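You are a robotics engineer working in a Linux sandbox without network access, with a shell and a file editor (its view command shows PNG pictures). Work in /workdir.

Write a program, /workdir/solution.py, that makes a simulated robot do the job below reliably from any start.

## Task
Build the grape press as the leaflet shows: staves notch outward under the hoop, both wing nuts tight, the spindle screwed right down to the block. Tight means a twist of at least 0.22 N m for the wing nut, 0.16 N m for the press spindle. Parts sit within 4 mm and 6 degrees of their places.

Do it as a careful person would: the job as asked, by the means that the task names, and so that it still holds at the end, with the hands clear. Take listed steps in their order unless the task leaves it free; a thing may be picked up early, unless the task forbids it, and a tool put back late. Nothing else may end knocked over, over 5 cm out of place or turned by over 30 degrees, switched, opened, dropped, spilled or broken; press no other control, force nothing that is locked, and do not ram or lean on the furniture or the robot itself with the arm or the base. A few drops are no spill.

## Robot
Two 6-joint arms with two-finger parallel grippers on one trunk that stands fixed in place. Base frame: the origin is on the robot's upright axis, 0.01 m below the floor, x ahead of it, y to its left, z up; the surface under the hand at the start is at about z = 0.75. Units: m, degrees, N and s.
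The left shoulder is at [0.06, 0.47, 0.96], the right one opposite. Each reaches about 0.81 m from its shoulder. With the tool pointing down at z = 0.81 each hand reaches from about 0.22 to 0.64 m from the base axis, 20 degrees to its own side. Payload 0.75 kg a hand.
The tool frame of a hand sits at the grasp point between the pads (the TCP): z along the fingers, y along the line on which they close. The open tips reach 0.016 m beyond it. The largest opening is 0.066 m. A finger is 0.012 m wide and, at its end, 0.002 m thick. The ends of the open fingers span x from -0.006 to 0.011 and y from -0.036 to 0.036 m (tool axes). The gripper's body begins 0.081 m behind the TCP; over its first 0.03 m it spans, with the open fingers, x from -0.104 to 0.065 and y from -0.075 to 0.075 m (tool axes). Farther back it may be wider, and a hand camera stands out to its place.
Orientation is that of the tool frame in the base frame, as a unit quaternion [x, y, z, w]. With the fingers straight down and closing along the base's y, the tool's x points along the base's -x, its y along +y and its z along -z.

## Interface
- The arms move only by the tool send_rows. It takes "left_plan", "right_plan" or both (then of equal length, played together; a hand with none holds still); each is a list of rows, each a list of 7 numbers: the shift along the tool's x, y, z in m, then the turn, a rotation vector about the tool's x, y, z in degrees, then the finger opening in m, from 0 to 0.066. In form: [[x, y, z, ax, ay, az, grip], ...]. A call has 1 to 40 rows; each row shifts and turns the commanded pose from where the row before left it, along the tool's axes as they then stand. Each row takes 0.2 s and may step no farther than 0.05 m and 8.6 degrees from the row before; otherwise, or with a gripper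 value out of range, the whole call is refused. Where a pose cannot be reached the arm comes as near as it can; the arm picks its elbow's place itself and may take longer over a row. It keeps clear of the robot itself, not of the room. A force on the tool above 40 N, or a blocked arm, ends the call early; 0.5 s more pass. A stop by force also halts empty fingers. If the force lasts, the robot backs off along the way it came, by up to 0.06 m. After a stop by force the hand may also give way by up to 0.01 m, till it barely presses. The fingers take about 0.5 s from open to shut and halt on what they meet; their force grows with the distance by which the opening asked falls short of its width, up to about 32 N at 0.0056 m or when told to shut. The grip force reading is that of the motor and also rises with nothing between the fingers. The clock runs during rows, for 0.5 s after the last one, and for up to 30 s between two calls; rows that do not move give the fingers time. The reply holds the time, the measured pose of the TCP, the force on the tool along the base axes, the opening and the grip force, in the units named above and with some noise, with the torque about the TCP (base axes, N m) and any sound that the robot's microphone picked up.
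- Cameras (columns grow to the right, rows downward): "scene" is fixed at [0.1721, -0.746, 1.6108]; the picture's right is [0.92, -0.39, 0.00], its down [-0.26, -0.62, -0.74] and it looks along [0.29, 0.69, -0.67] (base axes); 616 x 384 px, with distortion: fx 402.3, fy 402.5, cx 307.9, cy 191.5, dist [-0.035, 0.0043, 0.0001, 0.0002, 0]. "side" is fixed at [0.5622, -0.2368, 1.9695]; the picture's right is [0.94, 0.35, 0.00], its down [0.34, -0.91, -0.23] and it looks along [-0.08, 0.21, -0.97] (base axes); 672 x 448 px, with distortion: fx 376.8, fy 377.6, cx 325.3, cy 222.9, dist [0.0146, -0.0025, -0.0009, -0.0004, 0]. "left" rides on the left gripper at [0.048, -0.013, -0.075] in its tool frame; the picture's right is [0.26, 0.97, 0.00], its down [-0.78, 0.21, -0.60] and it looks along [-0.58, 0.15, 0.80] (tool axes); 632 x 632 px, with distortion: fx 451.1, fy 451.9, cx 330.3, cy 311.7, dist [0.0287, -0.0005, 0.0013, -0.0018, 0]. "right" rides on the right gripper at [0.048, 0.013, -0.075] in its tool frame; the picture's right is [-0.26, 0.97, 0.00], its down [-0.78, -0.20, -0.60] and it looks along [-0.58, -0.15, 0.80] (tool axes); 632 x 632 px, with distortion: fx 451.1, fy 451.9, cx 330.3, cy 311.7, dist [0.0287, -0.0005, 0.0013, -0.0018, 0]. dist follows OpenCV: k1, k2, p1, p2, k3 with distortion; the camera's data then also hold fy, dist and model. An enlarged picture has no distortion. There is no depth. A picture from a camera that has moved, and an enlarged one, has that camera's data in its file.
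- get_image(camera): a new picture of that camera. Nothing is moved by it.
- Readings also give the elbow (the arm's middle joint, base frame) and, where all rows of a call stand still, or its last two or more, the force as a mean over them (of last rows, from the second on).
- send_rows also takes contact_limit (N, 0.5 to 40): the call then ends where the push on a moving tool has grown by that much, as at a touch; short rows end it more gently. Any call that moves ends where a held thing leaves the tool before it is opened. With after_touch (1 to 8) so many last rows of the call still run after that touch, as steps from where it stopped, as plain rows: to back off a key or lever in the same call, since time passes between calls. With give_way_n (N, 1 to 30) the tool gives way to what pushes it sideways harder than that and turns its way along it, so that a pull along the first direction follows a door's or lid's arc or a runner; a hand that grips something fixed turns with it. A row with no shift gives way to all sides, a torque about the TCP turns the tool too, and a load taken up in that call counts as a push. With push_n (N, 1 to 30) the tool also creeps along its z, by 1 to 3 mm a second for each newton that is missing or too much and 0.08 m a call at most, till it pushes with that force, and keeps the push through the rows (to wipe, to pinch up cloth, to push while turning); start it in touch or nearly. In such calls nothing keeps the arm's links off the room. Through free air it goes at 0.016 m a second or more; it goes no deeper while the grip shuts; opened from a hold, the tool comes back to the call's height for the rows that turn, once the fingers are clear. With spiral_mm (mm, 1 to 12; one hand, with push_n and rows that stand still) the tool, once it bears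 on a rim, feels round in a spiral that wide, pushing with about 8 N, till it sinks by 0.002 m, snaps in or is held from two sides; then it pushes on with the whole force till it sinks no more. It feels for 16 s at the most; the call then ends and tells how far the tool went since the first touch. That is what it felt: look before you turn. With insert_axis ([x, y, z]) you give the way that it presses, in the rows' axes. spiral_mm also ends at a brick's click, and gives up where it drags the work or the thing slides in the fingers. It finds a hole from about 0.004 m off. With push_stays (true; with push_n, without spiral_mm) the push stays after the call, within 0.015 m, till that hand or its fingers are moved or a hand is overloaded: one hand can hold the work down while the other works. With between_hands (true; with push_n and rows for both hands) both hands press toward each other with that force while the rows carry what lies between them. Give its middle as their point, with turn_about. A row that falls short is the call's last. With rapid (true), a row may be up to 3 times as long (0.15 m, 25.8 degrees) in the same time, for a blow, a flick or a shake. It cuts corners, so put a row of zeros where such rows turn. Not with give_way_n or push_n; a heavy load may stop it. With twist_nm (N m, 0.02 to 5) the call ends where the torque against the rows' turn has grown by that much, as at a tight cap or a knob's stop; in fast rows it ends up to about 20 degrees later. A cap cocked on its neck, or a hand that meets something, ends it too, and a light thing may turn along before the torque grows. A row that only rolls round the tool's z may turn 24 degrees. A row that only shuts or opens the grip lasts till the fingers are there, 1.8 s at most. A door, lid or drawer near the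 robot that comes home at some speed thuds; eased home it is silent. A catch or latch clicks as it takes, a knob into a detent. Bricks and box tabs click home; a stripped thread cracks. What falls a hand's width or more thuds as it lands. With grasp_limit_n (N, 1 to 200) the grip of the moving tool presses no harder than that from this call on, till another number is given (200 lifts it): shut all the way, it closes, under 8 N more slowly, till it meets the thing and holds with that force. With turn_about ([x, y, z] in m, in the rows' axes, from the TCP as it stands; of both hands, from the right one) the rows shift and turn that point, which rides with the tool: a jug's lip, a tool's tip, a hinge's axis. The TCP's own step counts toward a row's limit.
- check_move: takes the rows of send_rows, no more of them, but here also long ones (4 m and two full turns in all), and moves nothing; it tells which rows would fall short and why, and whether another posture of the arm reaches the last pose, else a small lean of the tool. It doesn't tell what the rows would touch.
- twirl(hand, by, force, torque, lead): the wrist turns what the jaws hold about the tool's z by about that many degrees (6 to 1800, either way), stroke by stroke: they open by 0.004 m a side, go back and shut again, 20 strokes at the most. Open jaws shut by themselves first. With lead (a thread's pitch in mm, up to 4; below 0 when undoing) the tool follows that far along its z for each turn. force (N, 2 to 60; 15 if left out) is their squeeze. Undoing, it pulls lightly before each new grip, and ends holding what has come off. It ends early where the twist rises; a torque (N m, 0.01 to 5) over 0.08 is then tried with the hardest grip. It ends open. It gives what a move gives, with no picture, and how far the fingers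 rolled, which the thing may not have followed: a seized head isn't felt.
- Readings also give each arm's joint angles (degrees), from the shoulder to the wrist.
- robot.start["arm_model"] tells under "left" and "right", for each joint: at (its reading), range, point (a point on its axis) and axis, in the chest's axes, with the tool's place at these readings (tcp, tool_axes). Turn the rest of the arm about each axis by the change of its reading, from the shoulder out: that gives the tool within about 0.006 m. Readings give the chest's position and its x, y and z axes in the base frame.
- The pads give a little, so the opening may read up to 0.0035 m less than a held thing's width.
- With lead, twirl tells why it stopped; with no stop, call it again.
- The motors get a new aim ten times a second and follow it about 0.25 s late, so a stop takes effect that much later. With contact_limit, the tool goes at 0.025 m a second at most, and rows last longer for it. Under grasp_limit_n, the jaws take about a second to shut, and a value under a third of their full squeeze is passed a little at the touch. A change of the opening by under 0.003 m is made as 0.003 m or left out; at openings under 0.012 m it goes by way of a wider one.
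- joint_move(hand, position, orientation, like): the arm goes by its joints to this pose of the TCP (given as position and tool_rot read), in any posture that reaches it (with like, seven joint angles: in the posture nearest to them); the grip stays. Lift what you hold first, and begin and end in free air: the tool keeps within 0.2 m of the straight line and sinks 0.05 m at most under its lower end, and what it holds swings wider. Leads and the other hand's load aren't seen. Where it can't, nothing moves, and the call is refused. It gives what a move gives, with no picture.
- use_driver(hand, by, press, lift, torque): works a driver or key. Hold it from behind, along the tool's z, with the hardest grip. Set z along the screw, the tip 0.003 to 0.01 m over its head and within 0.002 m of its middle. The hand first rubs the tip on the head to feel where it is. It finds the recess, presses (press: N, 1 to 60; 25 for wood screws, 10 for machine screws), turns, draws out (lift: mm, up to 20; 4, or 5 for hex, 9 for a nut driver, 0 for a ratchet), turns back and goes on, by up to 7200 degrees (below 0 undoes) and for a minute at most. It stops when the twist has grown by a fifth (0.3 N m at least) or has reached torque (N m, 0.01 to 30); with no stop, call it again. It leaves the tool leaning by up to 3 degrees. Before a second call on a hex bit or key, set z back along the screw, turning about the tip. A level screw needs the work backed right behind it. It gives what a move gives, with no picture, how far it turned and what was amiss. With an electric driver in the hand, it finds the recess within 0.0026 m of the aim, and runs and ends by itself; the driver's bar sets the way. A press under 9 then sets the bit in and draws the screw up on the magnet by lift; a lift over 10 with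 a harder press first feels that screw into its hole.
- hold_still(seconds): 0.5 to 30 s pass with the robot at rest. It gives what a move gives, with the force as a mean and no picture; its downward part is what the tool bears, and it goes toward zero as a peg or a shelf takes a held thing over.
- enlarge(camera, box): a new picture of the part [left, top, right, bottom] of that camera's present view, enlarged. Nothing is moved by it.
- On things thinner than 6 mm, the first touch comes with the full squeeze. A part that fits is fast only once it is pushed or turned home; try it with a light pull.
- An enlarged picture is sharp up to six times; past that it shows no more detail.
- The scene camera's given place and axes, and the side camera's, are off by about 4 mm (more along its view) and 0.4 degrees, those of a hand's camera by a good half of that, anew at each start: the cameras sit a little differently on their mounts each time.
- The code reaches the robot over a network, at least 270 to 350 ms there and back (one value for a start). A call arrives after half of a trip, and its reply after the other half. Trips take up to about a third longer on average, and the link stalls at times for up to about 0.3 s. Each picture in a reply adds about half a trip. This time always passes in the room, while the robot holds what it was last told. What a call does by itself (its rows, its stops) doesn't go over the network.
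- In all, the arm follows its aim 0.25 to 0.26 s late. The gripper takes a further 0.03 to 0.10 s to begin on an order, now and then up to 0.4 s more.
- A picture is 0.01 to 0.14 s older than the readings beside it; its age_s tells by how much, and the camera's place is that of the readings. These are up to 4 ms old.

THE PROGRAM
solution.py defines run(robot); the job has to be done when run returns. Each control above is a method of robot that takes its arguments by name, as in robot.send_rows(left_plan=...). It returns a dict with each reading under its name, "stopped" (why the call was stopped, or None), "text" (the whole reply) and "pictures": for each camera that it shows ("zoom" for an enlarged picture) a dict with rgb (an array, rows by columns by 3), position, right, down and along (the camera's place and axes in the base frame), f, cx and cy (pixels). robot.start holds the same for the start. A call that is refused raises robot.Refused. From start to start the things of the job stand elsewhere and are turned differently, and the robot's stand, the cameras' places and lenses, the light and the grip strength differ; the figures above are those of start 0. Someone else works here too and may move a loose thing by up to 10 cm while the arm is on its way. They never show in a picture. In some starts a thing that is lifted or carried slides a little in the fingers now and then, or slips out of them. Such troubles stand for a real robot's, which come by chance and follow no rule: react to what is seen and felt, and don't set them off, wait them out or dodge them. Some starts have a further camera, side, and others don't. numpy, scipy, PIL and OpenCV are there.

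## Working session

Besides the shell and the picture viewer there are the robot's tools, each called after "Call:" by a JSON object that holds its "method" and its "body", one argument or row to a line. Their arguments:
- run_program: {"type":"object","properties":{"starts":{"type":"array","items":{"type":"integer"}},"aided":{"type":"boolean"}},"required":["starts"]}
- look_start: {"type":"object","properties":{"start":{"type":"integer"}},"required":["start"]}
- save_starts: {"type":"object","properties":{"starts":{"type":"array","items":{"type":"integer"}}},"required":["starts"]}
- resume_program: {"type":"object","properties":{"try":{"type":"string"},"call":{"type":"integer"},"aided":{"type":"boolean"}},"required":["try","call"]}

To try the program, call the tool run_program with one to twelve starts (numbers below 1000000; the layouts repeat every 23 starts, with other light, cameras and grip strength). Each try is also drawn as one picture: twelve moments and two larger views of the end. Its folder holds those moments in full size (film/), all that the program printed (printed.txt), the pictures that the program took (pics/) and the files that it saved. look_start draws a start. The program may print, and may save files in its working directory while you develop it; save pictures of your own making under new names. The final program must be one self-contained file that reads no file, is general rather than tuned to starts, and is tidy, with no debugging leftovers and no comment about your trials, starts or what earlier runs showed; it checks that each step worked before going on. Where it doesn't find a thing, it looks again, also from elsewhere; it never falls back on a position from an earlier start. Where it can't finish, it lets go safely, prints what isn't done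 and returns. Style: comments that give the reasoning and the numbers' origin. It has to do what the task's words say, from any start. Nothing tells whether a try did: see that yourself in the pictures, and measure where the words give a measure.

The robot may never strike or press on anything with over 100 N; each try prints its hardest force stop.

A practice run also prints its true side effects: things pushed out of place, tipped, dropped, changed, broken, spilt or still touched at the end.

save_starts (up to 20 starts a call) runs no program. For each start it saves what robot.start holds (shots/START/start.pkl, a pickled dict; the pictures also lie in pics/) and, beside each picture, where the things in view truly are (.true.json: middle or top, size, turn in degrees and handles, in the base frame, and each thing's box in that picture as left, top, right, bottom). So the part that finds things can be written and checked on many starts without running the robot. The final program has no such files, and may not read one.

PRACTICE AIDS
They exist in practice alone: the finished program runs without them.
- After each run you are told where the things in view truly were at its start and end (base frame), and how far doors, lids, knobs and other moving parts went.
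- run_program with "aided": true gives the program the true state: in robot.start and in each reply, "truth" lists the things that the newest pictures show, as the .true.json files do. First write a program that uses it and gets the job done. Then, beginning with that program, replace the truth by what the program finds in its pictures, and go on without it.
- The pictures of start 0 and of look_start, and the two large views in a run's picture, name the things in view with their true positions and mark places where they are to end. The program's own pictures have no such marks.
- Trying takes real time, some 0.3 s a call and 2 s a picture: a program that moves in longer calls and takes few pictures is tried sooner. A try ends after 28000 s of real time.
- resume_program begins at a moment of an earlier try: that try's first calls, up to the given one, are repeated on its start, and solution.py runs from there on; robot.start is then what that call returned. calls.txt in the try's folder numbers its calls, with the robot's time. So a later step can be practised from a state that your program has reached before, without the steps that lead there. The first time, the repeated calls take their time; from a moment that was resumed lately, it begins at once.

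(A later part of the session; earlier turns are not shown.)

```bash
cd /workdir; cat src/p1_shapes.py src/p2_vision.py
```

```text
"""Build the grape press with two soft, roughly calibrated arms.

The plan follows the leaflet: plate, eight staves, hoop, block, beam, wing nuts, spindle.

* Every thing has a mesh, and is found by laying the mesh's outline on the edges in pictures.
* The press base is screwed down, so it serves as the calibration target: pictures of it tell
  how far each arm and camera truly is from its readings.
* Grasps are chosen so that both ends of a carry are in reach and clear of everything else.
  Where no such grasp exists, the part is set down on a free spot and taken anew.
* The press stands too far off for an upright tool, so threads are turned by swinging the
  leaning hand round the thread's axis, stroke by stroke.

Lengths are in mm and angles in degrees; only calls to the robot use metres. A pose is a 4 x 4
matrix. The sizes of the parts come from fitting these meshes to close pictures of them.
"""
import itertools
from collections import namedtuple

import cv2
import numpy as np
from numpy.linalg import inv, norm
from scipy.spatial.transform import Rotation

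X, Y, Z = np.eye(3)
ORIGIN = np.zeros(3)


class Trouble(Exception):
    """A step did not work; the text says which."""


class Lost(Trouble):
    """A thing is not where it was, or has slipped out of the fingers."""

    def __init__(self, thing):
        super().__init__(f'the {thing.kind.name} keeps getting lost')
        self.thing = thing


# ---------------------------------------------------------------------------------------------
# Poses. All helpers also take stacks of vectors or poses.
# ---------------------------------------------------------------------------------------------

def shift(by):
    by = np.asarray(by, float)
    pose = np.zeros(by.shape[:-1] + (4, 4)) + np.eye(4)
    pose[..., :3, 3] = by
    return pose


def turn(by, about=ORIGIN):
    """The pose that turns by a rotation vector about a point."""
    by = np.asarray(by, float)
    rot = Rotation.from_rotvec(by.reshape(-1, 3), degrees=True).as_matrix().reshape(by.shape + (3,))
    pose = shift(about - rot @ about)
    pose[..., :3, :3] = rot
    return pose


def yaw(angle, about=ORIGIN):
    return turn(np.multiply.outer(angle, Z), about)


def twist(six):
    """The pose for three shifts and a rotation vector."""
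    return shift(six[..., :3]) @ turn(six[..., 3:])


def untwist(pose):
    rot = Rotation.from_matrix(pose[..., :3, :3]).as_rotvec(degrees=True)
    return np.concatenate([pose[..., :3, 3], rot], -1)


def above(pose, height):
    return shift(height * Z) @ pose


def place_of(pose):
    return pose[..., :3, 3]


def apply(pose, points):
    points = np.asarray(points)
    offset = place_of(pose) if points.ndim == 1 else place_of(pose)[..., None, :]
    return points @ np.swapaxes(pose[..., :3, :3], -1, -2) + offset


def heading(vector):
    return np.degrees(np.arctan2(vector[..., 1], vector[..., 0]))


def lean(pose):
    """The angle between a pose's z and the vertical."""
    return np.degrees(np.arccos(np.clip(pose[..., 2, 2], -1, 1)))


def wrap(angle, period=360):
    return (angle + period / 2) % period - period / 2


# ---------------------------------------------------------------------------------------------
# Meshes (for seeing) and solids (for keeping clear)
# ---------------------------------------------------------------------------------------------

def lathe(profile, at=(0, 0), n=24):
    """A loft (a stack of rings of points) from (radius, height) pairs."""
    a = np.arange(n) * 2 * np.pi / n
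    grow = 1 + (np.pi / n) ** 2 / 3  # gives the polygon the circle's mean radius
    return np.array([np.c_[at[0] + grow * r * np.cos(a), at[1] + grow * r * np.sin(a), np.full(n, z)]
                     for r, z in profile])


def prism(corners, z0, z1):
    corners = np.array(corners, float)
    middle = 0 * corners + corners.mean(0)
    return np.array([np.c_[ring, np.full(len(ring), z)]
                     for ring, z in ((middle, z0), (corners, z0), (corners, z1), (middle, z1))])


def slab(corners, half_width):
    """A prism along y, from corners in x and z."""
    return prism(corners, -half_width, half_width)[..., [0, 2, 1]] * [1, -1, 1]


def cuboid(x0, x1, y0, y1, z0, z1):
    return prism([(x0, y0), (x1, y0), (x1, y1), (x0, y1)], z0, z1)


class Mesh:
    """Quads with their normals, and edges as (end, end, normal of one face, of the other)."""

    def __init__(self, lofts):
        quads, normals, edges = [], [], []
        for loft in lofts:
            beside = np.roll(loft, -1, 1)
            quad = np.stack([loft[:-1], beside[:-1], beside[1:], loft[1:]], 2)
            normal = np.cross(quad[:, :, 2] - quad[:, :, 0], quad[:, :, 3] - quad[:, :, 1])
            normal /= norm(normal, axis=2, keepdims=True) + 1e-12
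            quads.append(quad.reshape(-1, 4, 3))
            normals.append(normal.reshape(-1, 3))
            edges.append(np.stack([loft[1:-1], beside[1:-1], normal[:-1], normal[1:]], 2))
            edges.append(np.stack([beside[:-1], beside[1:], normal, np.roll(normal, -1, 1)], 2))
        self.quads, self.normals = np.concatenate(quads), np.concatenate(normals)
        self.edges = np.concatenate([edge.reshape(-1, 4, 3) for edge in edges])
        self.sharp = (self.edges[:, 2] * self.edges[:, 3]).sum(1) < 0.72  # bent by more than 44 degrees
        self.corners = np.unique(self.quads.reshape(-1, 3).round(2), axis=0)
        self.middle = (self.corners.min(0) + self.corners.max(0)) / 2
        self.radius = norm(self.corners - self.middle, axis=1).max()

    def dots(self, spacing):
        """Points all over the surface: of each cell of a grid, the outermost."""
        dots = []
        for a, b, c, d in self.quads:
            s = np.linspace(0, 1, int(2 * max(norm(b - a), norm(c - d)) / spacing) + 2)[:, None, None]
            t = np.linspace(0, 1, int(2 * max(norm(d - a), norm(c - b)) / spacing) + 2)[:, None]
            dots.append(((a + s * (b - a)) * (1 - t) + (d + s * (c - d)) * t).reshape(-1, 3))
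        dots = np.concatenate(dots)
        dots = dots[np.argsort(-norm(dots - self.middle, axis=1))]
        return dots[np.unique(np.round(dots / spacing).astype(int), axis=0, return_index=True)[1]]


def box(x0, x1, y0, y1, z0, z1):
    return 'box', np.float32([x0, y0, z0]), np.float32([x1, y1, z1]), None


def tube(r0, r1, z0, z1, y=0):
    """A tube along z; with r0 = 0, a cylinder."""
    return 'tube', np.float32([r0 or -r1, z0]), np.float32([r1, z1]), y


def distance(solid, x, y, z):
    """How far points are from a solid; below 0 inside it."""
    form, low, high, axis_y = solid
    coords = (x, y, z) if form == 'box' else (np.sqrt(x * x + (y - axis_y) ** 2), z)
    beyond = [np.maximum(a - c, c - b) for a, b, c in zip(low, high, coords)]
    return np.sqrt(sum(np.maximum(b, 0) ** 2 for b in beyond)) + np.minimum(np.max(beyond, 0), 0)


# ---------------------------------------------------------------------------------------------
# The things. Each has its origin under its middle when it stands as in the finished press.
# ---------------------------------------------------------------------------------------------

# Heights above the table, in the press; its x points away from the spout, the posts lie on y.
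BOARD_TOP, POCKET_FLOOR, TRAY_TOP, COLLAR_TOP, STUD_TOP = 29.2, 36, 53.6, 165.3, 192.4
POST_Y, STAVE_RADIUS = 105, 54.8
# Heights in the parts.
PLATE_THICK, PLATE_HIGH, STAVE_STEP, STAVE_HIGH, BLOCK_HIGH = 11.8, 41, 81, 95, 85.2
BEAM_THICK, BOSS_TOP, KNOB_FOOT, KNOB_TOP = 16, 22, 70.8, 82.9
SPINDLE_LEAD_IN = 26  # so far the spindle slides into the beam before its thread takes
RACK_HIGH, HOLDER_HIGH, LEAFLET_HIGH = 18, 28.4, 268


def base_mesh():
    lofts = [cuboid(-85, 85, -130, 130, 1, BOARD_TOP), cuboid(-104.7, -80, -11, 11, BOARD_TOP, POCKET_FLOOR),
             lathe([(0, BOARD_TOP), (82, BOARD_TOP), (82, 45.8), (77.5, 45.8), (77.5, POCKET_FLOOR),
                    (67.9, POCKET_FLOOR), (67.9, TRAY_TOP), (62.1, TRAY_TOP), (62.1, POCKET_FLOOR),
                    (0, POCKET_FLOOR)], n=48)]
    # The pockets lie between a ring and an octagon, parted by wedges.
    corners = yaw(22.5 + 45 * np.arange(8))
    lofts.append(prism(apply(corners, 51.3 * X)[:, :2], POCKET_FLOOR, TRAY_TOP))
    wedge = prism([(50.4, -1.46), (61.9, -6.33), (61.9, 6.33), (50.4, 1.46)], POCKET_FLOOR, TRAY_TOP)
    lofts += [wedge @ corner[:3, :3].T for corner in corners]
    for side in (-1, 1):
        lofts.append(lathe([(0, BOARD_TOP), (13, BOARD_TOP), (13, 36), (8, 36), (8, 161.5), (11.1, 161.5),
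                            (11.1, COLLAR_TOP), (4.75, COLLAR_TOP), (4.75, STUD_TOP - 1),
                            (3.85, STUD_TOP), (0, STUD_TOP)], (0, side * POST_Y)))
        lofts.append(cuboid(-104.7, -80, side * 12.5 - 1.5, side * 12.5 + 1.5, BOARD_TOP, 41))
    return Mesh(lofts)


def stave_mesh():
    """Flat towards -x; rounded and notched at the top towards +x, which is to face outward."""
    def section(apex, radius):
        arc = [(apex - radius + np.sqrt(radius ** 2 - y ** 2), y) for y in np.linspace(-17.1, 17.1, 9)]
        return [(-7, 17.1), (-7, -17.1)] + arc
    return Mesh([np.concatenate([prism(section(7, 57), 1, STAVE_STEP)[:3],
                                 prism(section(1.15, 55), STAVE_STEP, STAVE_HIGH)[1:]])])


def hoop_mesh():
    wall = [(58.4, 0), (62.5, 0), (62.5, 14), (58.4, 14)]
    return Mesh([lathe(wall + wall[:2], n=48),
                 cuboid(62, 82.5, -3.9, 3.9, 0, 14), cuboid(-82.5, -62, -3.9, 3.9, 0, 14)])


def beam_mesh():
    boss = [(0, BEAM_THICK), (16, BEAM_THICK), (16, BOSS_TOP), (8.8, BOSS_TOP), (7.4, 20), (7.4, BEAM_THICK)]
    hole = [(5.7, BEAM_THICK + 0.05), (5.6, BEAM_THICK + 0.05), (5.6, 0)]
    return Mesh([cuboid(-18, 18, -125, 125, 0, BEAM_THICK), lathe(boss),
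                 lathe(hole, (0, POST_Y)), lathe(hole, (0, -POST_Y))])


def nut_mesh():
    wing = slab([(8.7, 3.6), (19.9, 10.4), (20.5, 11.4), (20.6, 22.4), (13.8, 22.5), (7.5, 12.4)], 2.2)
    return Mesh([lathe([(5.1, 0), (10.5, 0), (9, 12.7), (5.1, 12.7), (5.1, 0)]), wing, wing * [-1, -1, 1]])


def spindle_mesh():
    knob = lathe([(0, 68), (26.7, KNOB_FOOT), (26.7, KNOB_TOP), (0, 85.6)], n=48)
    knob[..., :2] *= (1 - 0.068 * (1 - np.cos(np.arange(48) * np.pi / 4)))[:, None]  # six lobes
    ridges = [(r, z + dz) for z in np.arange(7.4, 60, 6) for r, dz in ((5.5, -2.3), (7, -0.8), (7, 0.8), (5.5, 2.3))]
    return Mesh([knob, lathe([(0, 0), (5.5, 0), *ridges, (5.5, 59.1), (7, 60.6), (7, 69)], n=12)])


class Kind:
    """What things of one kind share.

    period: the turn about z after which it looks the same (0 for round things).
    tint: weights for the logarithms of red, green and blue that give about 1 more on it than on the table.
    pinches: (point between the fingertips, line on which they close, width).
    tips: the turns from upright that give the ways it can lie on the table.
    twins: the turns after which it looks nearly the same.
    """

    def __init__(self, name, mesh, solids, period=360, tint=None, pinches=(), tips=(ORIGIN,), twins=(), kg=0.04):
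        self.name, self.mesh, self.solids, self.period = name, mesh, solids, period
        self.tint, self.pinches, self.kg = tint, pinches, kg
        self.dots = mesh.dots(8 if pinches else 20)
        self.few_dots = self.dots[::len(self.dots) // 40 + 1]
        self.twins = turn([ORIGIN, *twins], mesh.middle)
        self.rests = [shift(-apply(tip, mesh.corners)[:, 2].min() * Z) @ tip
                      for tip in turn(tips) @ shift(-mesh.middle[2] * Z)]


def across(height, width, angles):
    """Pinches across the z axis."""
    return [(height * Z, apply(yaw(angle), X), width) for angle in angles]


PALE, OCHRE, RED, GREY = (-2, 2, 2), (0, 7, -7), (3, -3, 0), (-3, -0.5, 3)
BASE = Kind('press base', base_mesh(),
            [box(-85, 85, -130, 130, 0, BOARD_TOP), box(-105, -80, -14, 14, BOARD_TOP, 41),
             tube(0, 82, 0, 46), tube(0, 68, 0, TRAY_TOP)]
            + [tube(0, r, z0, z1, y) for y in (-POST_Y, POST_Y)
               for r, z0, z1 in ((8, 0, 162), (11, 161, COLLAR_TOP), (5, COLLAR_TOP, STUD_TOP))])
PLATE = Kind('pressing plate',
             Mesh([lathe([(0, 1.2), (45.3, 1.2), (45.3, PLATE_THICK), (12, PLATE_THICK), (12, 37.8),
                          (10.1, PLATE_HIGH), (0, PLATE_HIGH)], n=36)]),
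             [tube(0, 45.3, 0, PLATE_THICK), tube(0, 12, 0, PLATE_HIGH)], 0, PALE,
             across(28, 24, range(0, 180, 15)))
STAVE = Kind('oak stave', stave_mesh(),
             [box(-7, 4.5, -17.1, 17.1, 0, STAVE_STEP), box(-7, 7, -10, 10, 0, STAVE_STEP),
              box(-7, 0.5, -17.1, 17.1, 0, STAVE_HIGH)], 360, OCHRE,
             [((-0.4, y, 73), X, 13.6) for y in (-9, 0, 9)] + [((-3, y, 88.5), X, 8) for y in (-6, 0, 6)]
             + [((-1.5, 0, 74), Y, 34.2), ((-4.3, 0, 89), Y, 34.2)],
             [ORIGIN, -90 * Y, 90 * Y, 90 * X, -90 * X], 180 * np.eye(3))
HOOP = Kind('iron hoop', hoop_mesh(),
            [tube(58.4, 62.5, 0, 14), box(62, 82.5, -3.9, 3.9, 0, 14), box(-82.5, -62, -3.9, 3.9, 0, 14)],
            180, GREY, [((x, 0, 7), Y, 7.8) for x in (-73, 73)]
            + [(60.45 * way + 7 * Z, way, 4.1) for way in apply(yaw(np.arange(0, 360, 7.5)), X)], kg=0.2)
BLOCK = Kind('pressing block',
             Mesh([lathe([(0, 0), (22.8, 0), (22.8, 80.2), (21.1, 83.2), (14.1, 83.2), (14.1, BLOCK_HIGH),
                          (0, BLOCK_HIGH)], n=32)]),
             [tube(0, 22.8, 0, BLOCK_HIGH)], 0, OCHRE,
             across(68, 45.6, range(0, 180, 15)), [ORIGIN, 90 * X], [180 * X], 0.1)
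BEAM = Kind('press beam', beam_mesh(),
            [box(-18, 18, -125, 125, 0, BEAM_THICK), tube(0, 16, 0, BOSS_TOP)], 180, RED,
            across(8, 36, [0]) + across(20.5, 32, range(15, 180, 15)), kg=0.3)
NUT = Kind('wing nut', nut_mesh(), [tube(0, 10, 0, 12.7), box(-20.6, 20.6, -2.2, 2.2, 8, 22.5)], 180, OCHRE,
           across(7, 19.4, [90]))
SPINDLE = Kind('press spindle', spindle_mesh(), [tube(0, 7, 0, 71), tube(0, 26.3, KNOB_FOOT, KNOB_TOP)], 60,
               GREY, across(77, 52.6, [0, 60, 120]) + across(58, 14, range(0, 180, 30)),
               [75 * X, ORIGIN], [15 * Z, 30 * Z, 45 * Z], 0.1)
RACK_BARS = (-65, -53), (-37, 37), (53, 65)
RACK = Kind('stave rack', Mesh([cuboid(*span, -125, 125, 1, RACK_HIGH) for span in RACK_BARS]),
            [box(*span, -125, 125, 0, RACK_HIGH) for span in RACK_BARS], 180, PALE)
HOLDER = Kind('spindle holder',
              Mesh([cuboid(-22, 22, -30, 30, 1, HOLDER_HIGH),
                    lathe([(7.3, HOLDER_HIGH + 0.05), (7.2, HOLDER_HIGH + 0.05), (7.2, 1)])]),
              [tube(7.3, 22, 0, HOLDER_HIGH)] + [box(-22, 22, y, y + 22, 0, HOLDER_HIGH) for y in (-30, 8)],
              180, PALE)
LEAFLET = Kind('leaflet', Mesh([slab([(0, 0), (3, 0), (151, LEAFLET_HIGH), (148, LEAFLET_HIGH)], 211)]),
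               [box(0.55 * z, 193, -211, 211, z, z + 27) for z in range(0, LEAFLET_HIGH, 27)])

# In the order of searching: what is easy to see comes first and then misleads no more.
< truncated lines 316-366 >
... pose of its camera."""

    def __init__(self, picture):
        self.rgb, self.f = np.ascontiguousarray(picture['rgb'], np.uint8), picture['f']
        self.centre = np.array([picture['cx'], picture['cy']])
        self.size = np.array(self.rgb.shape[1::-1])
        self.free = np.full(self.rgb.shape[:2], 255, np.uint8)  # 0 where the robot is in the way
        if picture.get('dist') is not None:
            lens, ideal = (np.array([[self.f, 0, self.centre[0]], [0, fy, self.centre[1]], [0, 0, 1]])
                           for fy in (picture.get('fy', self.f), self.f))
            self.rgb, self.free = (cv2.undistort(image, lens, np.array(picture['dist'], float), None, ideal)
                                   for image in (self.rgb, self.free))
        self.free = cv2.erode(self.free // 255, np.ones((11, 11)), borderValue=0)
        self.pose = shift(1000 * np.array(picture['position']))
        axes = np.c_[picture['right'], picture['down'], picture['along']]
        self.pose[:3, :3] = Rotation.from_matrix(axes).as_matrix()
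        # The logarithm makes edges independent of the light; the 60 keeps dark grain out.
        self.image = np.log(cv2.GaussianBlur(np.float32(self.rgb), (0, 0), 0.8) + 60)
        self.blockers = []  # bodies of the robot
        self.open, self.edges, self.colours, self.maps = self.free, None, None, {}  # for searching

    def pixels(self, seen):
        """Pixels of points in the camera's frame."""
        return seen[..., :2] / np.maximum(seen[..., 2:], 1) * self.f + self.centre

    def project(self, points):
        return self.pixels(apply(inv(self.pose), points))

    def shows(self, pixels):
        column, row = np.clip(pixels, 0, self.size - 1).astype(int).T
        return self.free[row, column] > 0

    def blot(self, points, margin):
        """Ignore what lies behind a convex piece of the robot."""
        hull = cv2.convexHull(np.int32(np.clip(self.project(points), -20000, 20000)))
        cv2.fillConvexPoly(self.free, hull, 0)
        cv2.polylines(self.free, [hull], True, 0, 2 * margin)

    def outline(self, bodies, others=(), spacing=6, whole=False):
        """Points on the bodies' visible edges, so many pixels apart, and the edges' normals in the picture.

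        whole: also those behind the robot or beyond the picture's border.
        """
        to_camera = inv(self.pose)
        seen = [(mesh, to_camera @ pose) for mesh, pose in [*bodies, *others, *([] if whole else self.blockers)]]
        ends = []
        for mesh, pose in seen[:len(bodies)]:
            eye = place_of(inv(pose)) - mesh.edges[:, :1]
            first, second = ((eye * mesh.edges[:, 2:]).sum(2) > 0).T
            ends.append(mesh.edges[(first != second) | (mesh.sharp & first), :2] @ pose[:3, :3].T + place_of(pose))
        ends = np.concatenate(ends)
        ends = ends[ends[..., 2].max(1) > 25]
        for near, far in (ends[:, 0], ends[:, 1]), (ends[:, 1], ends[:, 0]):  # cut 20 mm before the lens
            cut = near[:, 2] < 20
            near[cut] += (far - near)[cut] * (20 - near[cut, 2:]) / (far - near)[cut, 2:]
        along = self.pixels(ends[:, 1]) - self.pixels(ends[:, 0])
        length = norm(along, axis=1) + 1e-9
        marks = np.arange(spacing / 2, length.sum() - 1e-6, spacing)
        edge = np.searchsorted(np.cumsum(length), marks)
        back = (np.cumsum(length)[edge] - marks) / length[edge]
        share = np.c_[back, 1 - back] / ends[edge, :, 2]  # even steps in the picture, not in space
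        points = (ends[edge] * share[..., None]).sum(1) / share.sum(1, keepdims=True)
        normals = (along / length[:, None])[edge, ::-1] * [1, -1]
        keep = np.flatnonzero(self.shows(self.pixels(points)) | whole)
        keep = keep[~hidden(points[keep], seen)]
        return apply(self.pose, points[keep]), normals[keep]

    def slopes(self, points, normals, frame):
        """Pixels that outline points go along their normals for each mm or degree of a twist in a frame."""
        seen = apply(inv(self.pose), points)
        slope = np.c_[normals, -(normals * seen[:, :2]).sum(1) / seen[:, 2]] * self.f / seen[:, 2:]
        slope = slope @ self.pose[:3, :3].T @ frame[:3, :3]
        return np.c_[slope, np.radians(np.cross(apply(inv(frame), points), slope))]

    def match(self, points, normals, reach):
        """How far along its normal each outline point has an edge, and how clear that is (0 to 1)."""
        steps = np.arange(-reach - 2, reach + 3)
        line = self.project(points)[:, None] + normals[:, None] * steps[:, None]
        beside = normals[:, None, ::-1] * [2, -2]
        profile = sum(cv2.remap(self.image, np.float32(line + k * beside), None, cv2.INTER_LINEAR,
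                                borderMode=cv2.BORDER_REPLICATE) for k in (-1, 0, 1)) / 3
        change = norm(profile[:, 2:] - profile[:, :-2], axis=2)
        before, here, after, steps = change[:, :-2], change[:, 1:-1], change[:, 2:], steps[2:-2]
        peak = (here > before) & (here >= after) & self.shows(line[:, 2:-2]).T
        best = (peak * here / (here + 0.08) * np.exp(-0.5 * (steps / (0.6 * reach)) ** 2)).argmax(1)
        before, here, after, peak = (a[np.arange(len(best)), best] for a in (before, here, after, peak))
        between = np.clip(0.5 * (before - after) / np.minimum(before - 2 * here + after, -1e-9), -0.5, 0.5)
        return steps[best] + between, peak * here ** 2 / (here ** 2 + 0.06 ** 2)

    def rule_out(self, bodies, table):
        """Keep what these bodies and the robot cover out of searches, and get the colour of some table points."""
        self.open, self.maps = self.free.copy(), {}
        for mesh, pose in [*bodies, *self.blockers]:
            for quad in apply(inv(self.pose) @ pose, mesh.quads):
                if quad[:, 2].min() > 20:
                    cv2.fillConvexPoly(self.open, np.int32(self.pixels(quad)), 0)
        self.open = cv2.erode(self.open, np.ones((9, 9)))
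        colours = np.log(cv2.GaussianBlur(np.float32(self.rgb), (0, 0), 1.5) + 10).reshape(-1, 3)
        bare = self.spots(table, np.eye(4)[None])[0]
        bare = bare[self.open.take(bare) > 0]
        self.colours = colours - np.median(colours[bare] if len(bare) else colours, 0)

    def tinted(self, tint, points, moves):
        """For each move of some points, the share that is in the open, and the share that has a tint."""
        if tint not in self.maps:
            self.maps[tint] = np.uint8(100 * np.clip(2 * self.colours @ tint - 0.5, 0, 1)) * self.open.ravel()
        spots = self.spots(points, moves)
        return self.open.take(spots).mean(1), self.maps[tint].take(spots).mean(1) / 100

    def edge_maps(self, slack):
        """For eight directions: how clear an edge lies within so many pixels (0 to 100; 25 if unseen)."""
        if self.edges is None:
            dx, dy = (cv2.Sobel(self.image, cv2.CV_32F, *order, scale=0.25) for order in ((1, 0), (0, 1)))
            xx, xy, yy = (cv2.GaussianBlur(a @ np.ones(3, np.float32), (0, 0), 1)
                          for a in (dx * dx, dx * dy, dy * dy))
            even, odd = np.array([xx - yy, 2 * xy]) / (xx + yy + 0.05 ** 2)
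            self.edges = [np.uint8(100 * np.maximum(even * np.cos(a) + odd * np.sin(a), 0) ** 2)
                          for a in np.arange(8, dtype=np.float32) * np.pi / 4]
        if slack not in self.maps:
            disc = cv2.getStructuringElement(cv2.MORPH_ELLIPSE, (2 * slack + 1,) * 2)
            self.maps[slack] = np.where(self.open, [cv2.dilate(m * self.open, disc) for m in self.edges], 25)
        return self.maps[slack]

    def spots(self, points, moves):
        """For each move (row) and point (column), the number of its pixel."""
        seen = np.float32((inv(self.pose) @ moves)[:, :3]).transpose(1, 0, 2) @ np.float32(
            np.c_[points, np.ones(len(points))].T)
        scale = np.float32(self.f) / np.maximum(seen[2], 1)
        column, row = (np.int32(np.clip(seen[k] * scale + np.float32(self.centre[k] + 0.5), 0, int(self.size[k]) - 1))
                       for k in (0, 1))
        return row * int(self.size[0]) + column

    def score(self, points, normals, moves, slack):
        """For each move of an outline, the sum of the edge maps under it."""
        layer = np.int32(np.round(heading(normals) / 22.5) % 8 * self.size.prod())
        return self.edge_maps(slack).take(self.spots(points, moves) + layer).sum(1)


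# move: takes the bodies to where they are seen. sureness: the inverse covariance of that move,
# as a twist in the frame. support: the share of the outline on edges. count: its points in view.
Fit = namedtuple('Fit', 'move sureness support count')


def merit(fit):
    """Chance alone gives a support of about 0.15."""
    return (fit.support - 0.15) * np.sqrt(fit.count)


def refine(views, bodies, frame, doubt, others=(), move=np.eye(4), reaches=(6, 4, 3, 2, 2)):
    """Lay the bodies' outline on the nearest edges. doubt: how far they may be off, as a twist in the frame."""
    prior = np.diag(1 / np.square(doubt, dtype=float))
    for reach in reaches:
        found = []
        for view in views:
            points, normals = view.outline([(mesh, move @ pose) for mesh, pose in bodies], others, 5)
            if len(points):
                found.append((view.slopes(points, normals, frame), *view.match(points, normals, reach)))
        if not found:
            return Fit(move, np.zeros((6, 6)), 0, 0)
        slopes, offsets, clear = map(np.concatenate, zip(*found))
        so_far, step = untwist(inv(frame) @ move @ frame), np.zeros(6)
        for _ in range(6):
            miss = offsets - slopes @ step
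            weighted = slopes.T * clear / (1 + (4 * miss / reach) ** 2)
            step = np.linalg.solve(weighted @ slopes + prior, weighted @ offsets - prior @ so_far)
        move = frame @ twist(step) @ inv(frame) @ move
    return Fit(move, weighted @ slopes, np.mean(clear * (abs(miss) < 1)), len(miss))


def locate(views, bodies, frame, span, doubt, others=(), tries=3):
    """Search a grid of twists, span to either side, for the bodies, and refine the best few."""
    sparse = [view.outline(bodies, others, 5) for view in views]
    every = sum(len(points) for points, _ in sparse) // 200 + 1
    sparse = [(view, points[::every], normals[::every])
              for view, (points, normals) in zip(views, sparse) if len(points)]
    if not sparse:
        return Fit(np.eye(4), np.zeros((6, 6)), 0, 0)
    pace = np.sqrt(np.mean(np.concatenate([view.slopes(*outline, frame) for view, *outline in sparse]) ** 2, 0))
    for slack in SLACKS:
        halves = np.int32(np.multiply(span, pace) / (1.5 * slack) + 0.5)
        if np.prod(2 * halves + 1.0) < 20000:
            break
    cells = np.indices(2 * halves + 1).reshape(6, -1).T - halves
    moves = frame @ twist(cells / (halves + 0.5) * span) @ inv(frame)
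    score = sum(view.score(*outline, moves, slack) for view, *outline in sparse)
    fits = []
    while len(fits) < tries and (score.any() or not fits):
        best = score.argmax()
        score[abs(cells - cells[best]).max(1) <= 1] = 0
        fits.append(refine(views, bodies, frame, doubt, others, moves[best], (2 * slack + 2, slack + 3, 4, 3)))
    best = max(fits, key=merit)
    return refine(views, bodies, frame, doubt, others, best.move, (3, 2, 2))


def hunches(views, kind, rests, centres):
    """Poses in which a thing may rest on the squares of table round some centres, the likeliest first."""
    found = []
    for centre, rest in itertools.product(centres, rests):
        size = norm(apply(rest, kind.mesh.corners)[:, :2], axis=1).max()
        n = int(SQUARE / (3.5 + size / 25))
        moves = shift(np.c_[(np.indices((n, n)).reshape(2, -1).T + 0.5 - n / 2) * SQUARE / n, np.zeros(n * n)])
        probes = centre + place_of(moves[::7]) + apply(rest, kind.mesh.middle)
        scales = {view: view.f / norm(centre - place_of(view.pose)) for view in views}  # pixels to the mm
        seeing = [view for view in views if scales[view] > 0.5 and view.shows(view.project(probes)).any()]
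        period = kind.period if lean(rest) < 10 else 360
        for angle in np.linspace(0, period, int(np.radians(period) * size * n / SQUARE / 1.6) + 1, endpoint=False):
            pose = shift(centre) @ yaw(angle) @ rest
            sights, tinted = sum((view.tinted(kind.tint, apply(pose, kind.few_dots), moves) for view in seeing),
                                 np.zeros((2, n * n)))
            likeness = tinted / (sights + 0.5)
            likely = np.flatnonzero(likeness > 0.25)
            if len(likely):
                score = np.zeros(n * n)
                for view in seeing:
                    outline = view.outline([(kind.mesh, pose)], (), scales[view] * kind.mesh.radius / 8, whole=True)
                    slack = min(SLACKS, key=lambda slack: abs(slack - 0.7 * scales[view] * SQUARE / n))
                    # Wood grain alone gives a mean of up to about 25.
                    score[likely] += np.maximum(view.score(*outline, moves[likely], slack) / len(outline[0]) - 25, 0)
                score *= likeness ** 2 / np.sqrt(sights + 1)
                peaks = (score == cv2.dilate(score.reshape(n, n), np.ones((7, 7))).ravel()) & (score > 0.5)
                found += [(score[k], moves[k] @ pose) for k in np.flatnonzero(peaks)]
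    taken = np.zeros((0, 4))
    for _, pose in sorted(found, key=lambda pair: -pair[0]):
        new = np.r_[apply(pose, kind.mesh.middle), heading(pose[:3, 0] + pose[:3, 2])]
        if not ((norm((taken - new)[:, :3], axis=1) < 15) & (abs(wrap(taken[:, 3] - new[3], 180)) < 35)).any():
            taken = np.vstack([taken, new])
            yield pose


def clearest(views, kind, pose, others):
    """The few views that show most of a thing."""
    worth = {}
    for view in views:
        to_camera = inv(view.pose)
        dots = apply(to_camera @ pose, kind.few_dots)
        shown = dots[view.shows(view.pixels(dots))]
        clear = ~hidden(shown, [(mesh, to_camera @ place) for mesh, place in [*others, *view.blockers]])
        worth[view] = (clear.sum() / len(dots)) ** 2 * view.f / norm(dots[0])
    return [view for view in sorted(views, key=worth.get)[-6:] if worth[view] > 0.2]


def recognise(views, kind, pose, span, others, loose=1):
    """Fit a thing that rests near a pose, trying each way round that looks alike. Gives its pose and the fit.

    loose: how much less sure than on the bare table its height and lean are.
    """
    frame = shift(apply(pose, kind.mesh.middle))
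    doubt = [span / 2, span / 2, 0.7 * loose, 0.3 * loose, 0.3 * loose, span]
    spin = min(np.degrees(span / kind.mesh.radius) + 4, 25)
    fits = [(twin, locate(views, [(kind.mesh, twin)], frame, [span, span, 0, 0, 0, spin], doubt, others))
            for twin in pose @ kind.twins if lean(twin) < 135]
    twin, fit = max(fits, key=lambda pair: merit(pair[1]) * (1.05 if pair is fits[0] else 1))
    return fit.move @ twin, fit
```

```bash
cd /workdir; sed -n 312,335p src/p1_shapes.py; sed -n 1,32p src/p2_vision.py; cat src/p3_arm.py; ps aux | grep findtest
```

```text
LEAFLET = Kind('leaflet', Mesh([slab([(0, 0), (3, 0), (151, LEAFLET_HIGH), (148, LEAFLET_HIGH)], 211)]),
               [box(0.55 * z, 193, -211, 211, z, z + 27) for z in range(0, LEAFLET_HIGH, 27)])

# In the order of searching: what is easy to see comes first and then misleads no more.
STOCK = {RACK: 1, HOOP: 1, PLATE: 1, BEAM: 1, HOLDER: 1, BLOCK: 1, NUT: 2, SPINDLE: 1, STAVE: 8}


class Thing:
    def __init__(self, kind, pose, seat=None):
        self.kind, self.pose = kind, pose
        self.seat = seat  # its pose in the finished press, once it is there

    @property
    def loose(self):
        """How much less sure its height and lean are than those of a thing that rests flat."""
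        return 1 if max(rest[2, :3] @ self.pose[2, :3] for rest in self.kind.rests) > np.cos(np.radians(3)) else 8

    @property
    def body(self):
        return self.kind.mesh, self.pose

    @property
    def middle(self):
        return apply(self.pose, self.kind.mesh.middle)


# ---------------------------------------------------------------------------------------------
# Seeing. A "body" is a pair (mesh, pose).
# ---------------------------------------------------------------------------------------------

SQUARE = 130  # over a square of table this wide, a thing shows much the same outline
SLACKS = (2, 3, 4, 6, 9, 14, 20)  # pixels by which an outline may miss an edge in a coarse search


def hidden(points, bodies):
    """Which points lie behind a body; both are given in the camera's frame."""
    out = np.zeros(len(points), bool)
    rays = points / norm(points, axis=1, keepdims=True)
    for mesh, pose in bodies:
        middle = apply(pose, mesh.middle)
        near = np.flatnonzero(~out & (middle @ middle - (rays @ middle) ** 2 < mesh.radius ** 2))
        if len(near):
            quads, normals = mesh.quads @ pose[:3, :3].T + place_of(pose), mesh.normals @ pose[:3, :3].T
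            plane = (normals * quads[:, 0]).sum(1)
            quads, normals, plane = (np.float32(a[plane < 0]) for a in (quads, normals, plane))
            some = np.float32(points[near])
            behind = some @ normals.T < plane - 0.2
            for side in np.cross(quads, np.roll(quads, -1, 1)).transpose(1, 2, 0):
                behind &= some @ side <= 0
            out[near] = behind.any(1)
    return out


class View:
    """A picture without distortion, and the pose of its camera."""



# ---------------------------------------------------------------------------------------------
# The hand, in the tool frame: from the task's figures and the fingers' outline in its camera
# ---------------------------------------------------------------------------------------------

WIDE_OPEN = 66
STRADDLE, LET_GO = 14, 4  # how much wider than a thing the fingers open to take it, and to leave it
TIP = np.array([3, 0, 15])  # the fingers' inner faces lean by 6 degrees, so they pinch at their ends


def finger_loft(side, gap):
    root = [(-22.4, 5.7, -40), (15.9, 4.5, -25), (15.9, 21.1, -25), (-22.4, 27.1, -40)]
    end = [(-2, 0, 16.2), (8, 0, 16.6), (8, 1.7, 16.6), (-2, 1.7, 16.2)]
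    loft = np.array([root, end, [np.mean(end, 0)] * 4])
    return ((loft + gap / 2 * Y) * [1, side, 1])[:, ::side]


KNUCKLE = Mesh([slab([(-22.4, -40), (-28, -75), (28, -75), (26, -42), (23, -34), (15.9, -27)], 12.75) + 17.25 * Y])
FINGER_DOTS = Mesh([finger_loft(1, 0)]).dots(3)
FINGER_DOTS = np.concatenate([FINGER_DOTS[FINGER_DOTS[:, 2] > 0], Mesh([finger_loft(1, 0)]).dots(7),
                              KNUCKLE.dots(12)])
# Rail, camera, a housing opposite the camera with its bracket, and the wrist.
PALM = Mesh([cuboid(-35, 28, -75, 75, -105, -75), cuboid(31, 65, -28, 28, -100, -75),
             cuboid(-112, -62, -23, 23, -140, -92), cuboid(-62, -35, -13, 13, -140, -105),
             cuboid(-40, 28, -28, 28, -225, -105)])
PALM_DOTS = PALM.dots(16)
LINK = Mesh([lathe([(0, -20), (32, -20), (32, 310), (0, 310)], n=8)])  # upper arm or forearm
LINK_DOTS = LINK.dots(30)


def hand_dots(gap):
    finger = FINGER_DOTS + gap / 2 * Y
    return np.concatenate([finger, finger * [1, -1, 1], PALM_DOTS])


def aimed(point, way, tilt):
    """The tool with its fingertips at a point, leaning by tilt so that they point that way, camera below."""
    return shift(point) @ yaw(way) @ turn(np.multiply.outer(180 - tilt, Y)) @ shift(-TIP)


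# ---------------------------------------------------------------------------------------------
# An arm
# ---------------------------------------------------------------------------------------------

# From joint to joint with the arm straight up, as robot.start["arm_model"] has them.
LINKS = [(0, 0, 0), (0, 0, 0), (59.55, 0, 300), (0, 0, 200), (0, 0, 100), (0, 0, 199.7)]
# Waist, shoulder, elbow, forearm roll, wrist pitch, wrist roll. The elbow and the wrist keep
# off straight, where the robot's force reading and its own solving for the joints go wild.
LOWEST = np.array([-100, -65, 38, -150, 11, -168])
HIGHEST = np.array([100, 66, 160, 150, 104, 168])
PARKED = np.array([-25, -35, 105, 0, 80, 0])
PRESS_LEAD = 0.3  # degrees at the shoulder for a newton at the tool
STALL = 4.5  # the lead, in degrees, at which the shoulder's motor has no more to give
SAG = np.array([0, -1.2, -0.2, 0, -0.1, 0])  # the lead with which a stop leaves the joints
ROW_GRAIN = np.array([0.1] * 3 + [0.01] * 3)  # the robot rounds a row to this
# How far the readings may be off: the arm's stand (a twist), its joints, its camera's mount.
FAULT_SIZES = np.array([25, 25, 25, 1, 1, 1.5] + [1, 1, 1, 3, 3, 3] + [3, 3, 4, 0.3, 0.3, 0.3])


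class Arm:
    """Knows where its tool truly is at given joint readings, and brings the joints to given readings."""

    def __init__(self, robot, name):
        self.robot, self.name, self.side = robot, name, 1 if name == 'left' else -1
        self.shoulder = np.array([60, 470 * self.side, 960])
        self.faults = np.zeros(18)
        self.sightings = []  # (joints, camera pose, frame, weights) from pictures of the press
        self.drag = np.zeros((2, 6))  # what the joints lag beyond the figures in lead(), either way
        self.ways = np.zeros(6)  # which way each went last
        self.held, self.in_hand = None, None  # a thing, and its pose in the tool frame
        self.opening = WIDE_OPEN
        self.read(robot.start)
        self.command = self.nominal(self.joints)
        self.mount = inv(self.command) @ View(robot.start['pictures'][name]).pose

    # Kinematics

    def chain(self, joints):
        """The frames of the six joints, from the shoulder; the last is the tool."""
        roll, pose, frames = -self.side * Z, np.eye(4), []
        for link, axis, angle in zip(LINKS, (roll, Y, Y, roll, Y, roll), np.moveaxis(joints, -1, 0)):
            pose = pose @ shift(link) @ turn(np.multiply.outer(angle, axis))
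            frames.append(pose)
        return np.array(frames)

    def nominal(self, joints):
        """The tool pose that the robot reads, and is to be told, at these joint readings."""
        return shift(self.shoulder) @ self.chain(joints)[-1]

    def frames(self, joints, faults=None):
        faults = self.faults if faults is None else faults
        return shift(self.shoulder) @ twist(faults[:6]) @ self.chain(joints + faults[6:12])

    @property
    def tool(self):
        return self.frames(self.joints)[-1]

    def camera(self, joints, faults=None):
        faults = self.faults if faults is None else faults
        return self.frames(joints, faults)[-1] @ self.mount @ twist(faults[12:])

    def solve(self, tools):
        """The joint readings (elbow up, wrist bent down) for true tool poses; too far off gives a straight elbow."""
        tools = inv(shift(self.shoulder) @ twist(self.faults[:6])) @ tools
        wrist = apply(tools, np.negative(LINKS[5]))
        upper, fore, crook = norm(LINKS[2]), LINKS[3][2] + LINKS[4][2], np.arctan2(LINKS[2][0], LINKS[2][2])
        bend = np.arccos(np.clip(((wrist ** 2).sum(-1) - upper ** 2 - fore ** 2) / (2 * upper * fore), -1, 1))
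        shoulder = np.degrees(np.arctan2(norm(wrist[..., :2], axis=-1), wrist[..., 2]) - crook
                              - np.arctan2(fore * np.sin(bend), upper + fore * np.cos(bend)))
        waist, elbow = heading(wrist), np.degrees(bend + crook)
        rest = turn(np.multiply.outer(-shoulder - elbow, Y)) @ yaw(-waist) @ tools
        joints = [-self.side * waist, shoulder, elbow, -self.side * heading(rest[..., :3, 2]), lean(rest),
                  -self.side * heading(rest[..., 2, :3] * [-1, 1, 1])]
        return np.stack(joints, -1) - self.faults[6:12]

    def line(self, start, end, step):
        """Joint readings along the straight way between two tool poses, the first left out."""
        way = untwist(inv(start) @ end)
        count = int(max(norm(way[:3]), 4 * norm(way[3:])) / step) + 1
        return self.solve(start @ twist(np.linspace(0, 1, count + 1)[1:, None] * way))

    # Readings and calibration

    def read(self, reply):
        def get(what):
            return np.array(reply[f'{self.name}_{what}'], float)
        # The joints are read to 0.1 degrees, which is 1 mm at the tool; its place is read finer.
        joints = np.delete(get('joint angles'), 2)
        places = place_of(self.nominal(joints + np.vstack([np.zeros(6), 0.01 * np.eye(6)])))
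        slopes = (places[1:] - places[0]) / 0.01
        self.joints = joints + slopes @ np.linalg.solve(slopes.T @ slopes + 10 * np.eye(3),
                                                        1000 * get('position') - places[0])
        self.gap, self.torque = 1000 * get('finger_gap'), get('torque')
        self.stopped = reply.get('stopped')

    def look(self):
        view = View(self.robot.get_image(camera=self.name)['pictures'][self.name])
        view.pose, view.joints = self.camera(self.joints), self.joints
        for side in (-1, 1):
            view.blot(apply(self.tool, finger_loft(side, self.gap).reshape(-1, 3)), 7)
            view.blot(apply(self.tool, (KNUCKLE.corners + self.gap / 2 * Y) * [1, side, 1]), 7)
        return view

    def bodies(self):
        frames = self.frames(self.joints)
        fingers = Mesh([finger_loft(side, self.gap) for side in (-1, 1)])
        return [(LINK, frames[1]), (LINK, frames[2]), (PALM, frames[5]), (fingers, frames[5]),
                (KNUCKLE, frames[5] @ shift(self.gap / 2 * Y)), (KNUCKLE, frames[5] @ shift(-(self.gap / 2 + 34.5) * Y))]

    def sight(self, view, fit, frame):
        """Note where a picture of the press shows the camera to be."""
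        # No one picture counts for more than 0.3 mm and 0.07 degrees, which the readings are good for.
        spread = inv(fit.sureness + 1e-6 * np.eye(6)) + np.diag([0.3] * 3 + [0.07] * 3) ** 2
        self.sightings.append((view.joints, inv(fit.move) @ view.pose, frame, np.linalg.cholesky(inv(spread)).T))

    def calibrate(self):
        """Find the constant faults that best explain the sightings; gives how far each is then off, in spreads."""
        joints, cameras, frames, weights = map(np.array, zip(*self.sightings))

        def misses(faults):
            off = untwist(inv(frames) @ self.camera(joints, faults) @ inv(cameras) @ frames)
            return (weights @ off[..., None])[..., 0]

        prior = np.diag(1 / FAULT_SIZES ** 2)
        for tolerance in (30, 10, 4, 4, 4):
            miss = misses(self.faults)
            slopes = np.array([(misses(self.faults + step) - miss).ravel() for step in 0.01 * np.eye(18)]) / 0.01
            weighted = slopes / np.repeat(1 + (norm(miss, axis=1) / tolerance) ** 2, 6)
            self.faults = self.faults + np.linalg.solve(weighted @ slopes.T + prior,
                                                        -prior @ self.faults - weighted @ miss.ravel())
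        return norm(misses(self.faults), axis=1)

    # Moving

    def burden(self, joints, kg):
        """The lead that the shoulder needs to lift. It grows with how far out elbow, wrist and tool are."""
        frames = self.chain(joints)
        elbow, wrist, tool = (place_of(frames[[2, 4, 5]]) * frames[0][..., :3, 0]).sum(-1) / 1000
        return 5.8 * wrist - 1.7 * elbow + (1 + 4.7 * kg) * tool - 0.37

    def lead(self, burden, ways):
        """By how much the command must lead each joint to keep it moving that way (-1 to 1).

        The figures are the gaps between command and reading after slow moves through free air.
        """
        up = np.array([-0.13, -burden, -0.55, -0.06, -0.3, -0.03]) + self.drag[0]
        down = np.array([0.13, -burden / 7, -0.1, 0.06, -0.05, 0.03]) + self.drag[1]
        return (up + down) / 2 + (down - up) / 2 * ways

    def send(self, commands, opening=None, **limits):
        """Play rows through the given poses, as the robot reads them. False if the call was stopped."""
        self.opening = self.opening if opening is None else float(np.clip(opening, 0, WIDE_OPEN))
        rows = []
        for command in commands:
            way = untwist(inv(self.command) @ command)
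            count = int(max(norm(way[:3]) / 49, norm(way[3:]) / 8.5)) + 1  # a row's limits
            for pose in self.command @ twist(np.linspace(0, 1, count + 1)[1:, None] * way):
                step = np.round(untwist(inv(self.command) @ pose) / ROW_GRAIN) * ROW_GRAIN
                self.command = self.command @ twist(step)
                rows.append([*(step[:3] / 1000).tolist(), *step[3:].tolist(), self.opening / 1000])
        for first in range(0, len(rows), 40):
            self.read(self.robot.send_rows(**{f'{self.name}_plan': rows[first:first + 40]}, **limits))
            if self.stopped:
                self.command = self.nominal(self.joints + SAG)
            if self.held and self.gap < 0.6:
                lost, self.held = self.held, None
                lost.pose = self.tool @ self.in_hand
                raise Lost(lost)
            if self.stopped:
                return False
        return True

    def follow(self, path, opening=None, press=0, **limits):
        """Take the joints through a list of readings, leading each by its friction.

        press: newtons with which the shoulder is to bear down beyond that, where something holds it up.
        """
        # In a small move, a joint that stays keeps most of its lead: taking it back jolts the others.
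        small = abs(path[-1] - self.joints).max() < 2
        commands, before, ways = [], self.joints, np.clip(self.ways, -0.7, 0.7) * small
        ways[1] = 1 if press else ways[1]
        for joints, burden in zip(path, self.burden(np.array(path), self.held.kind.kg if self.held else 0)):
            push = np.tanh((joints - before) / 0.08)
            ways = ways * (1 - abs(push)) + push
            lead = self.lead(burden, ways) + [0, press * PRESS_LEAD, 0, 0, 0, 0]
            if not commands and len(path) > 1:  # take up the slack first, so that all joints start together
                commands.append(before + lead)
            # Near its stall the shoulder lifts only slowly, and sticks unless the elbow jiggles it.
            spare, rise = STALL - burden, max(before[1] - joints[1], 0)
            for step in np.linspace(before, joints, int(rise / max(0.4, 2 * spare - 0.5)) + 2)[1:]:
                jiggle = 0.4 * (-1) ** len(commands) if spare < 0.8 and rise > 0.4 else 0
                commands.append(step + lead + [0, 0, jiggle, 0, 0, 0])
            before = joints
        self.ways = ways
        # The still row at the end lets the arm come to rest before it is read.
        return self.send(self.nominal(np.array(commands + [before + lead])), opening, **limits)

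    def travel(self, path, opening=None):
        """Follow a path through free air, and learn from where the joints end how much they lag."""
        arrived = self.follow(path, opening)
        if arrived:
            lag = (path[-1] - self.joints) / 2
            # The shoulder's two ways lie far apart and are learnt one by one.
            share = np.ones((2, 6))
            share[:, 1] = self.ways[1] < -0.9, self.ways[1] > 0.9
            self.drag = np.clip(self.drag + share * lag, -1.3, 1)
        return arrived

    def error(self, tool, point):
        """What the tool lacks to a pose: the shift of a point of it, and the turn, in base axes."""
        return np.r_[apply(tool, point) - apply(self.tool, point), untwist(tool @ inv(self.tool))[3:]]

    def nudge(self, tool, point, slack):
        """Joint readings that put a point of the tool over its place, within slack in height and angle.

        Shoulder and elbow stick and jerk, so they are left alone where waist and wrist can do it.
        """
        slopes = np.array([self.error(pose, point) for pose in self.frames(self.joints + 0.1 * np.eye(6))[5]]) / 0.1
        weights, error = np.array([20, 20, 1 / slack[0]] + [1 / slack[1]] * 3), self.error(tool, point)
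        for moving in ([0, 3, 4, 5], [0, 1, 3, 4, 5]):
            step = np.zeros(6)
            step[moving] = np.linalg.lstsq((slopes[moving] * weights).T, error * weights, rcond=None)[0]
            if norm((error - step @ slopes) * weights) < 1 and abs(step).max() < 3:
                return self.joints + step
        return self.solve(tool)

    def settle(self, tool, point=TIP, within=(1, 2, 1), tries=8):
        """Nudge the tool to a pose till a point of it is within so much sideways, in height and in angle."""
        for attempt in range(tries + 1):
            error = self.error(tool, point)
            if np.less([norm(error[:2]), abs(error[2]), norm(error[3:])], within).all():
                return True
            if attempt < tries:
                far = norm(error * [1, 1, 1, 4, 4, 4]) > 10
                self.travel(self.line(self.tool, tool, 10) if far else
                            [self.nudge(tool, point, 0.7 * np.array(within[1:]))])
        return False

    def grip(self, opening, **limits):
        self.send([self.command] * 2, opening, **limits)

    def jump(self, joints):
        """Go by the joints, which also makes the commanded pose known."""
        self.command = self.nominal(joints)
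        self.read(self.robot.joint_move(hand=self.name, position=(place_of(self.command) / 1000).tolist(),
                                        orientation=Rotation.from_matrix(self.command[:3, :3]).as_quat().tolist(),
                                        like=np.insert(joints, 2, 0).tolist()))


def in_reach(joints, give=0):
    return ((joints > LOWEST - give) & (joints < HIGHEST + give / 2)).all(-1)


def sweep(stops, arm):
    """Joint readings from stop to stop, about a row apart, starting and ending gently."""
    fine = np.concatenate([np.linspace(a, b, 30) for a, b in zip(stops, stops[1:])])
    poses = arm.nominal(fine)
    steps = untwist(inv(poses[:-1]) @ poses[1:])
    rows = np.r_[0, np.cumsum(np.maximum(norm(steps[:, :3], axis=1) / 42, norm(steps[:, 3:], axis=1) / 8) + 1e-9)]
    count = int(rows[-1] + 2.4)
    pace = np.minimum(1, np.minimum(np.arange(count) + 1, count - np.arange(count)) / 2.5)
    marks = np.cumsum(pace) / pace.sum() * rows[-1]
    return np.array([np.interp(marks, rows, joint) for joint in fine.T]).T
agent     5754  0.0  0.1   5260  4248 ?        S    01:11   0:00 /bin/bash ./py findtest.py 24 3 5 18
agent     5757  0.0  0.1   5260  4132 ?        S    01:11   0:00 /bin/bash ./py findtest.py 24 11 20 2
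agent     5824  0.0  0.0   4320  2696 ?        S    01:12   0:00 grep findtest
```

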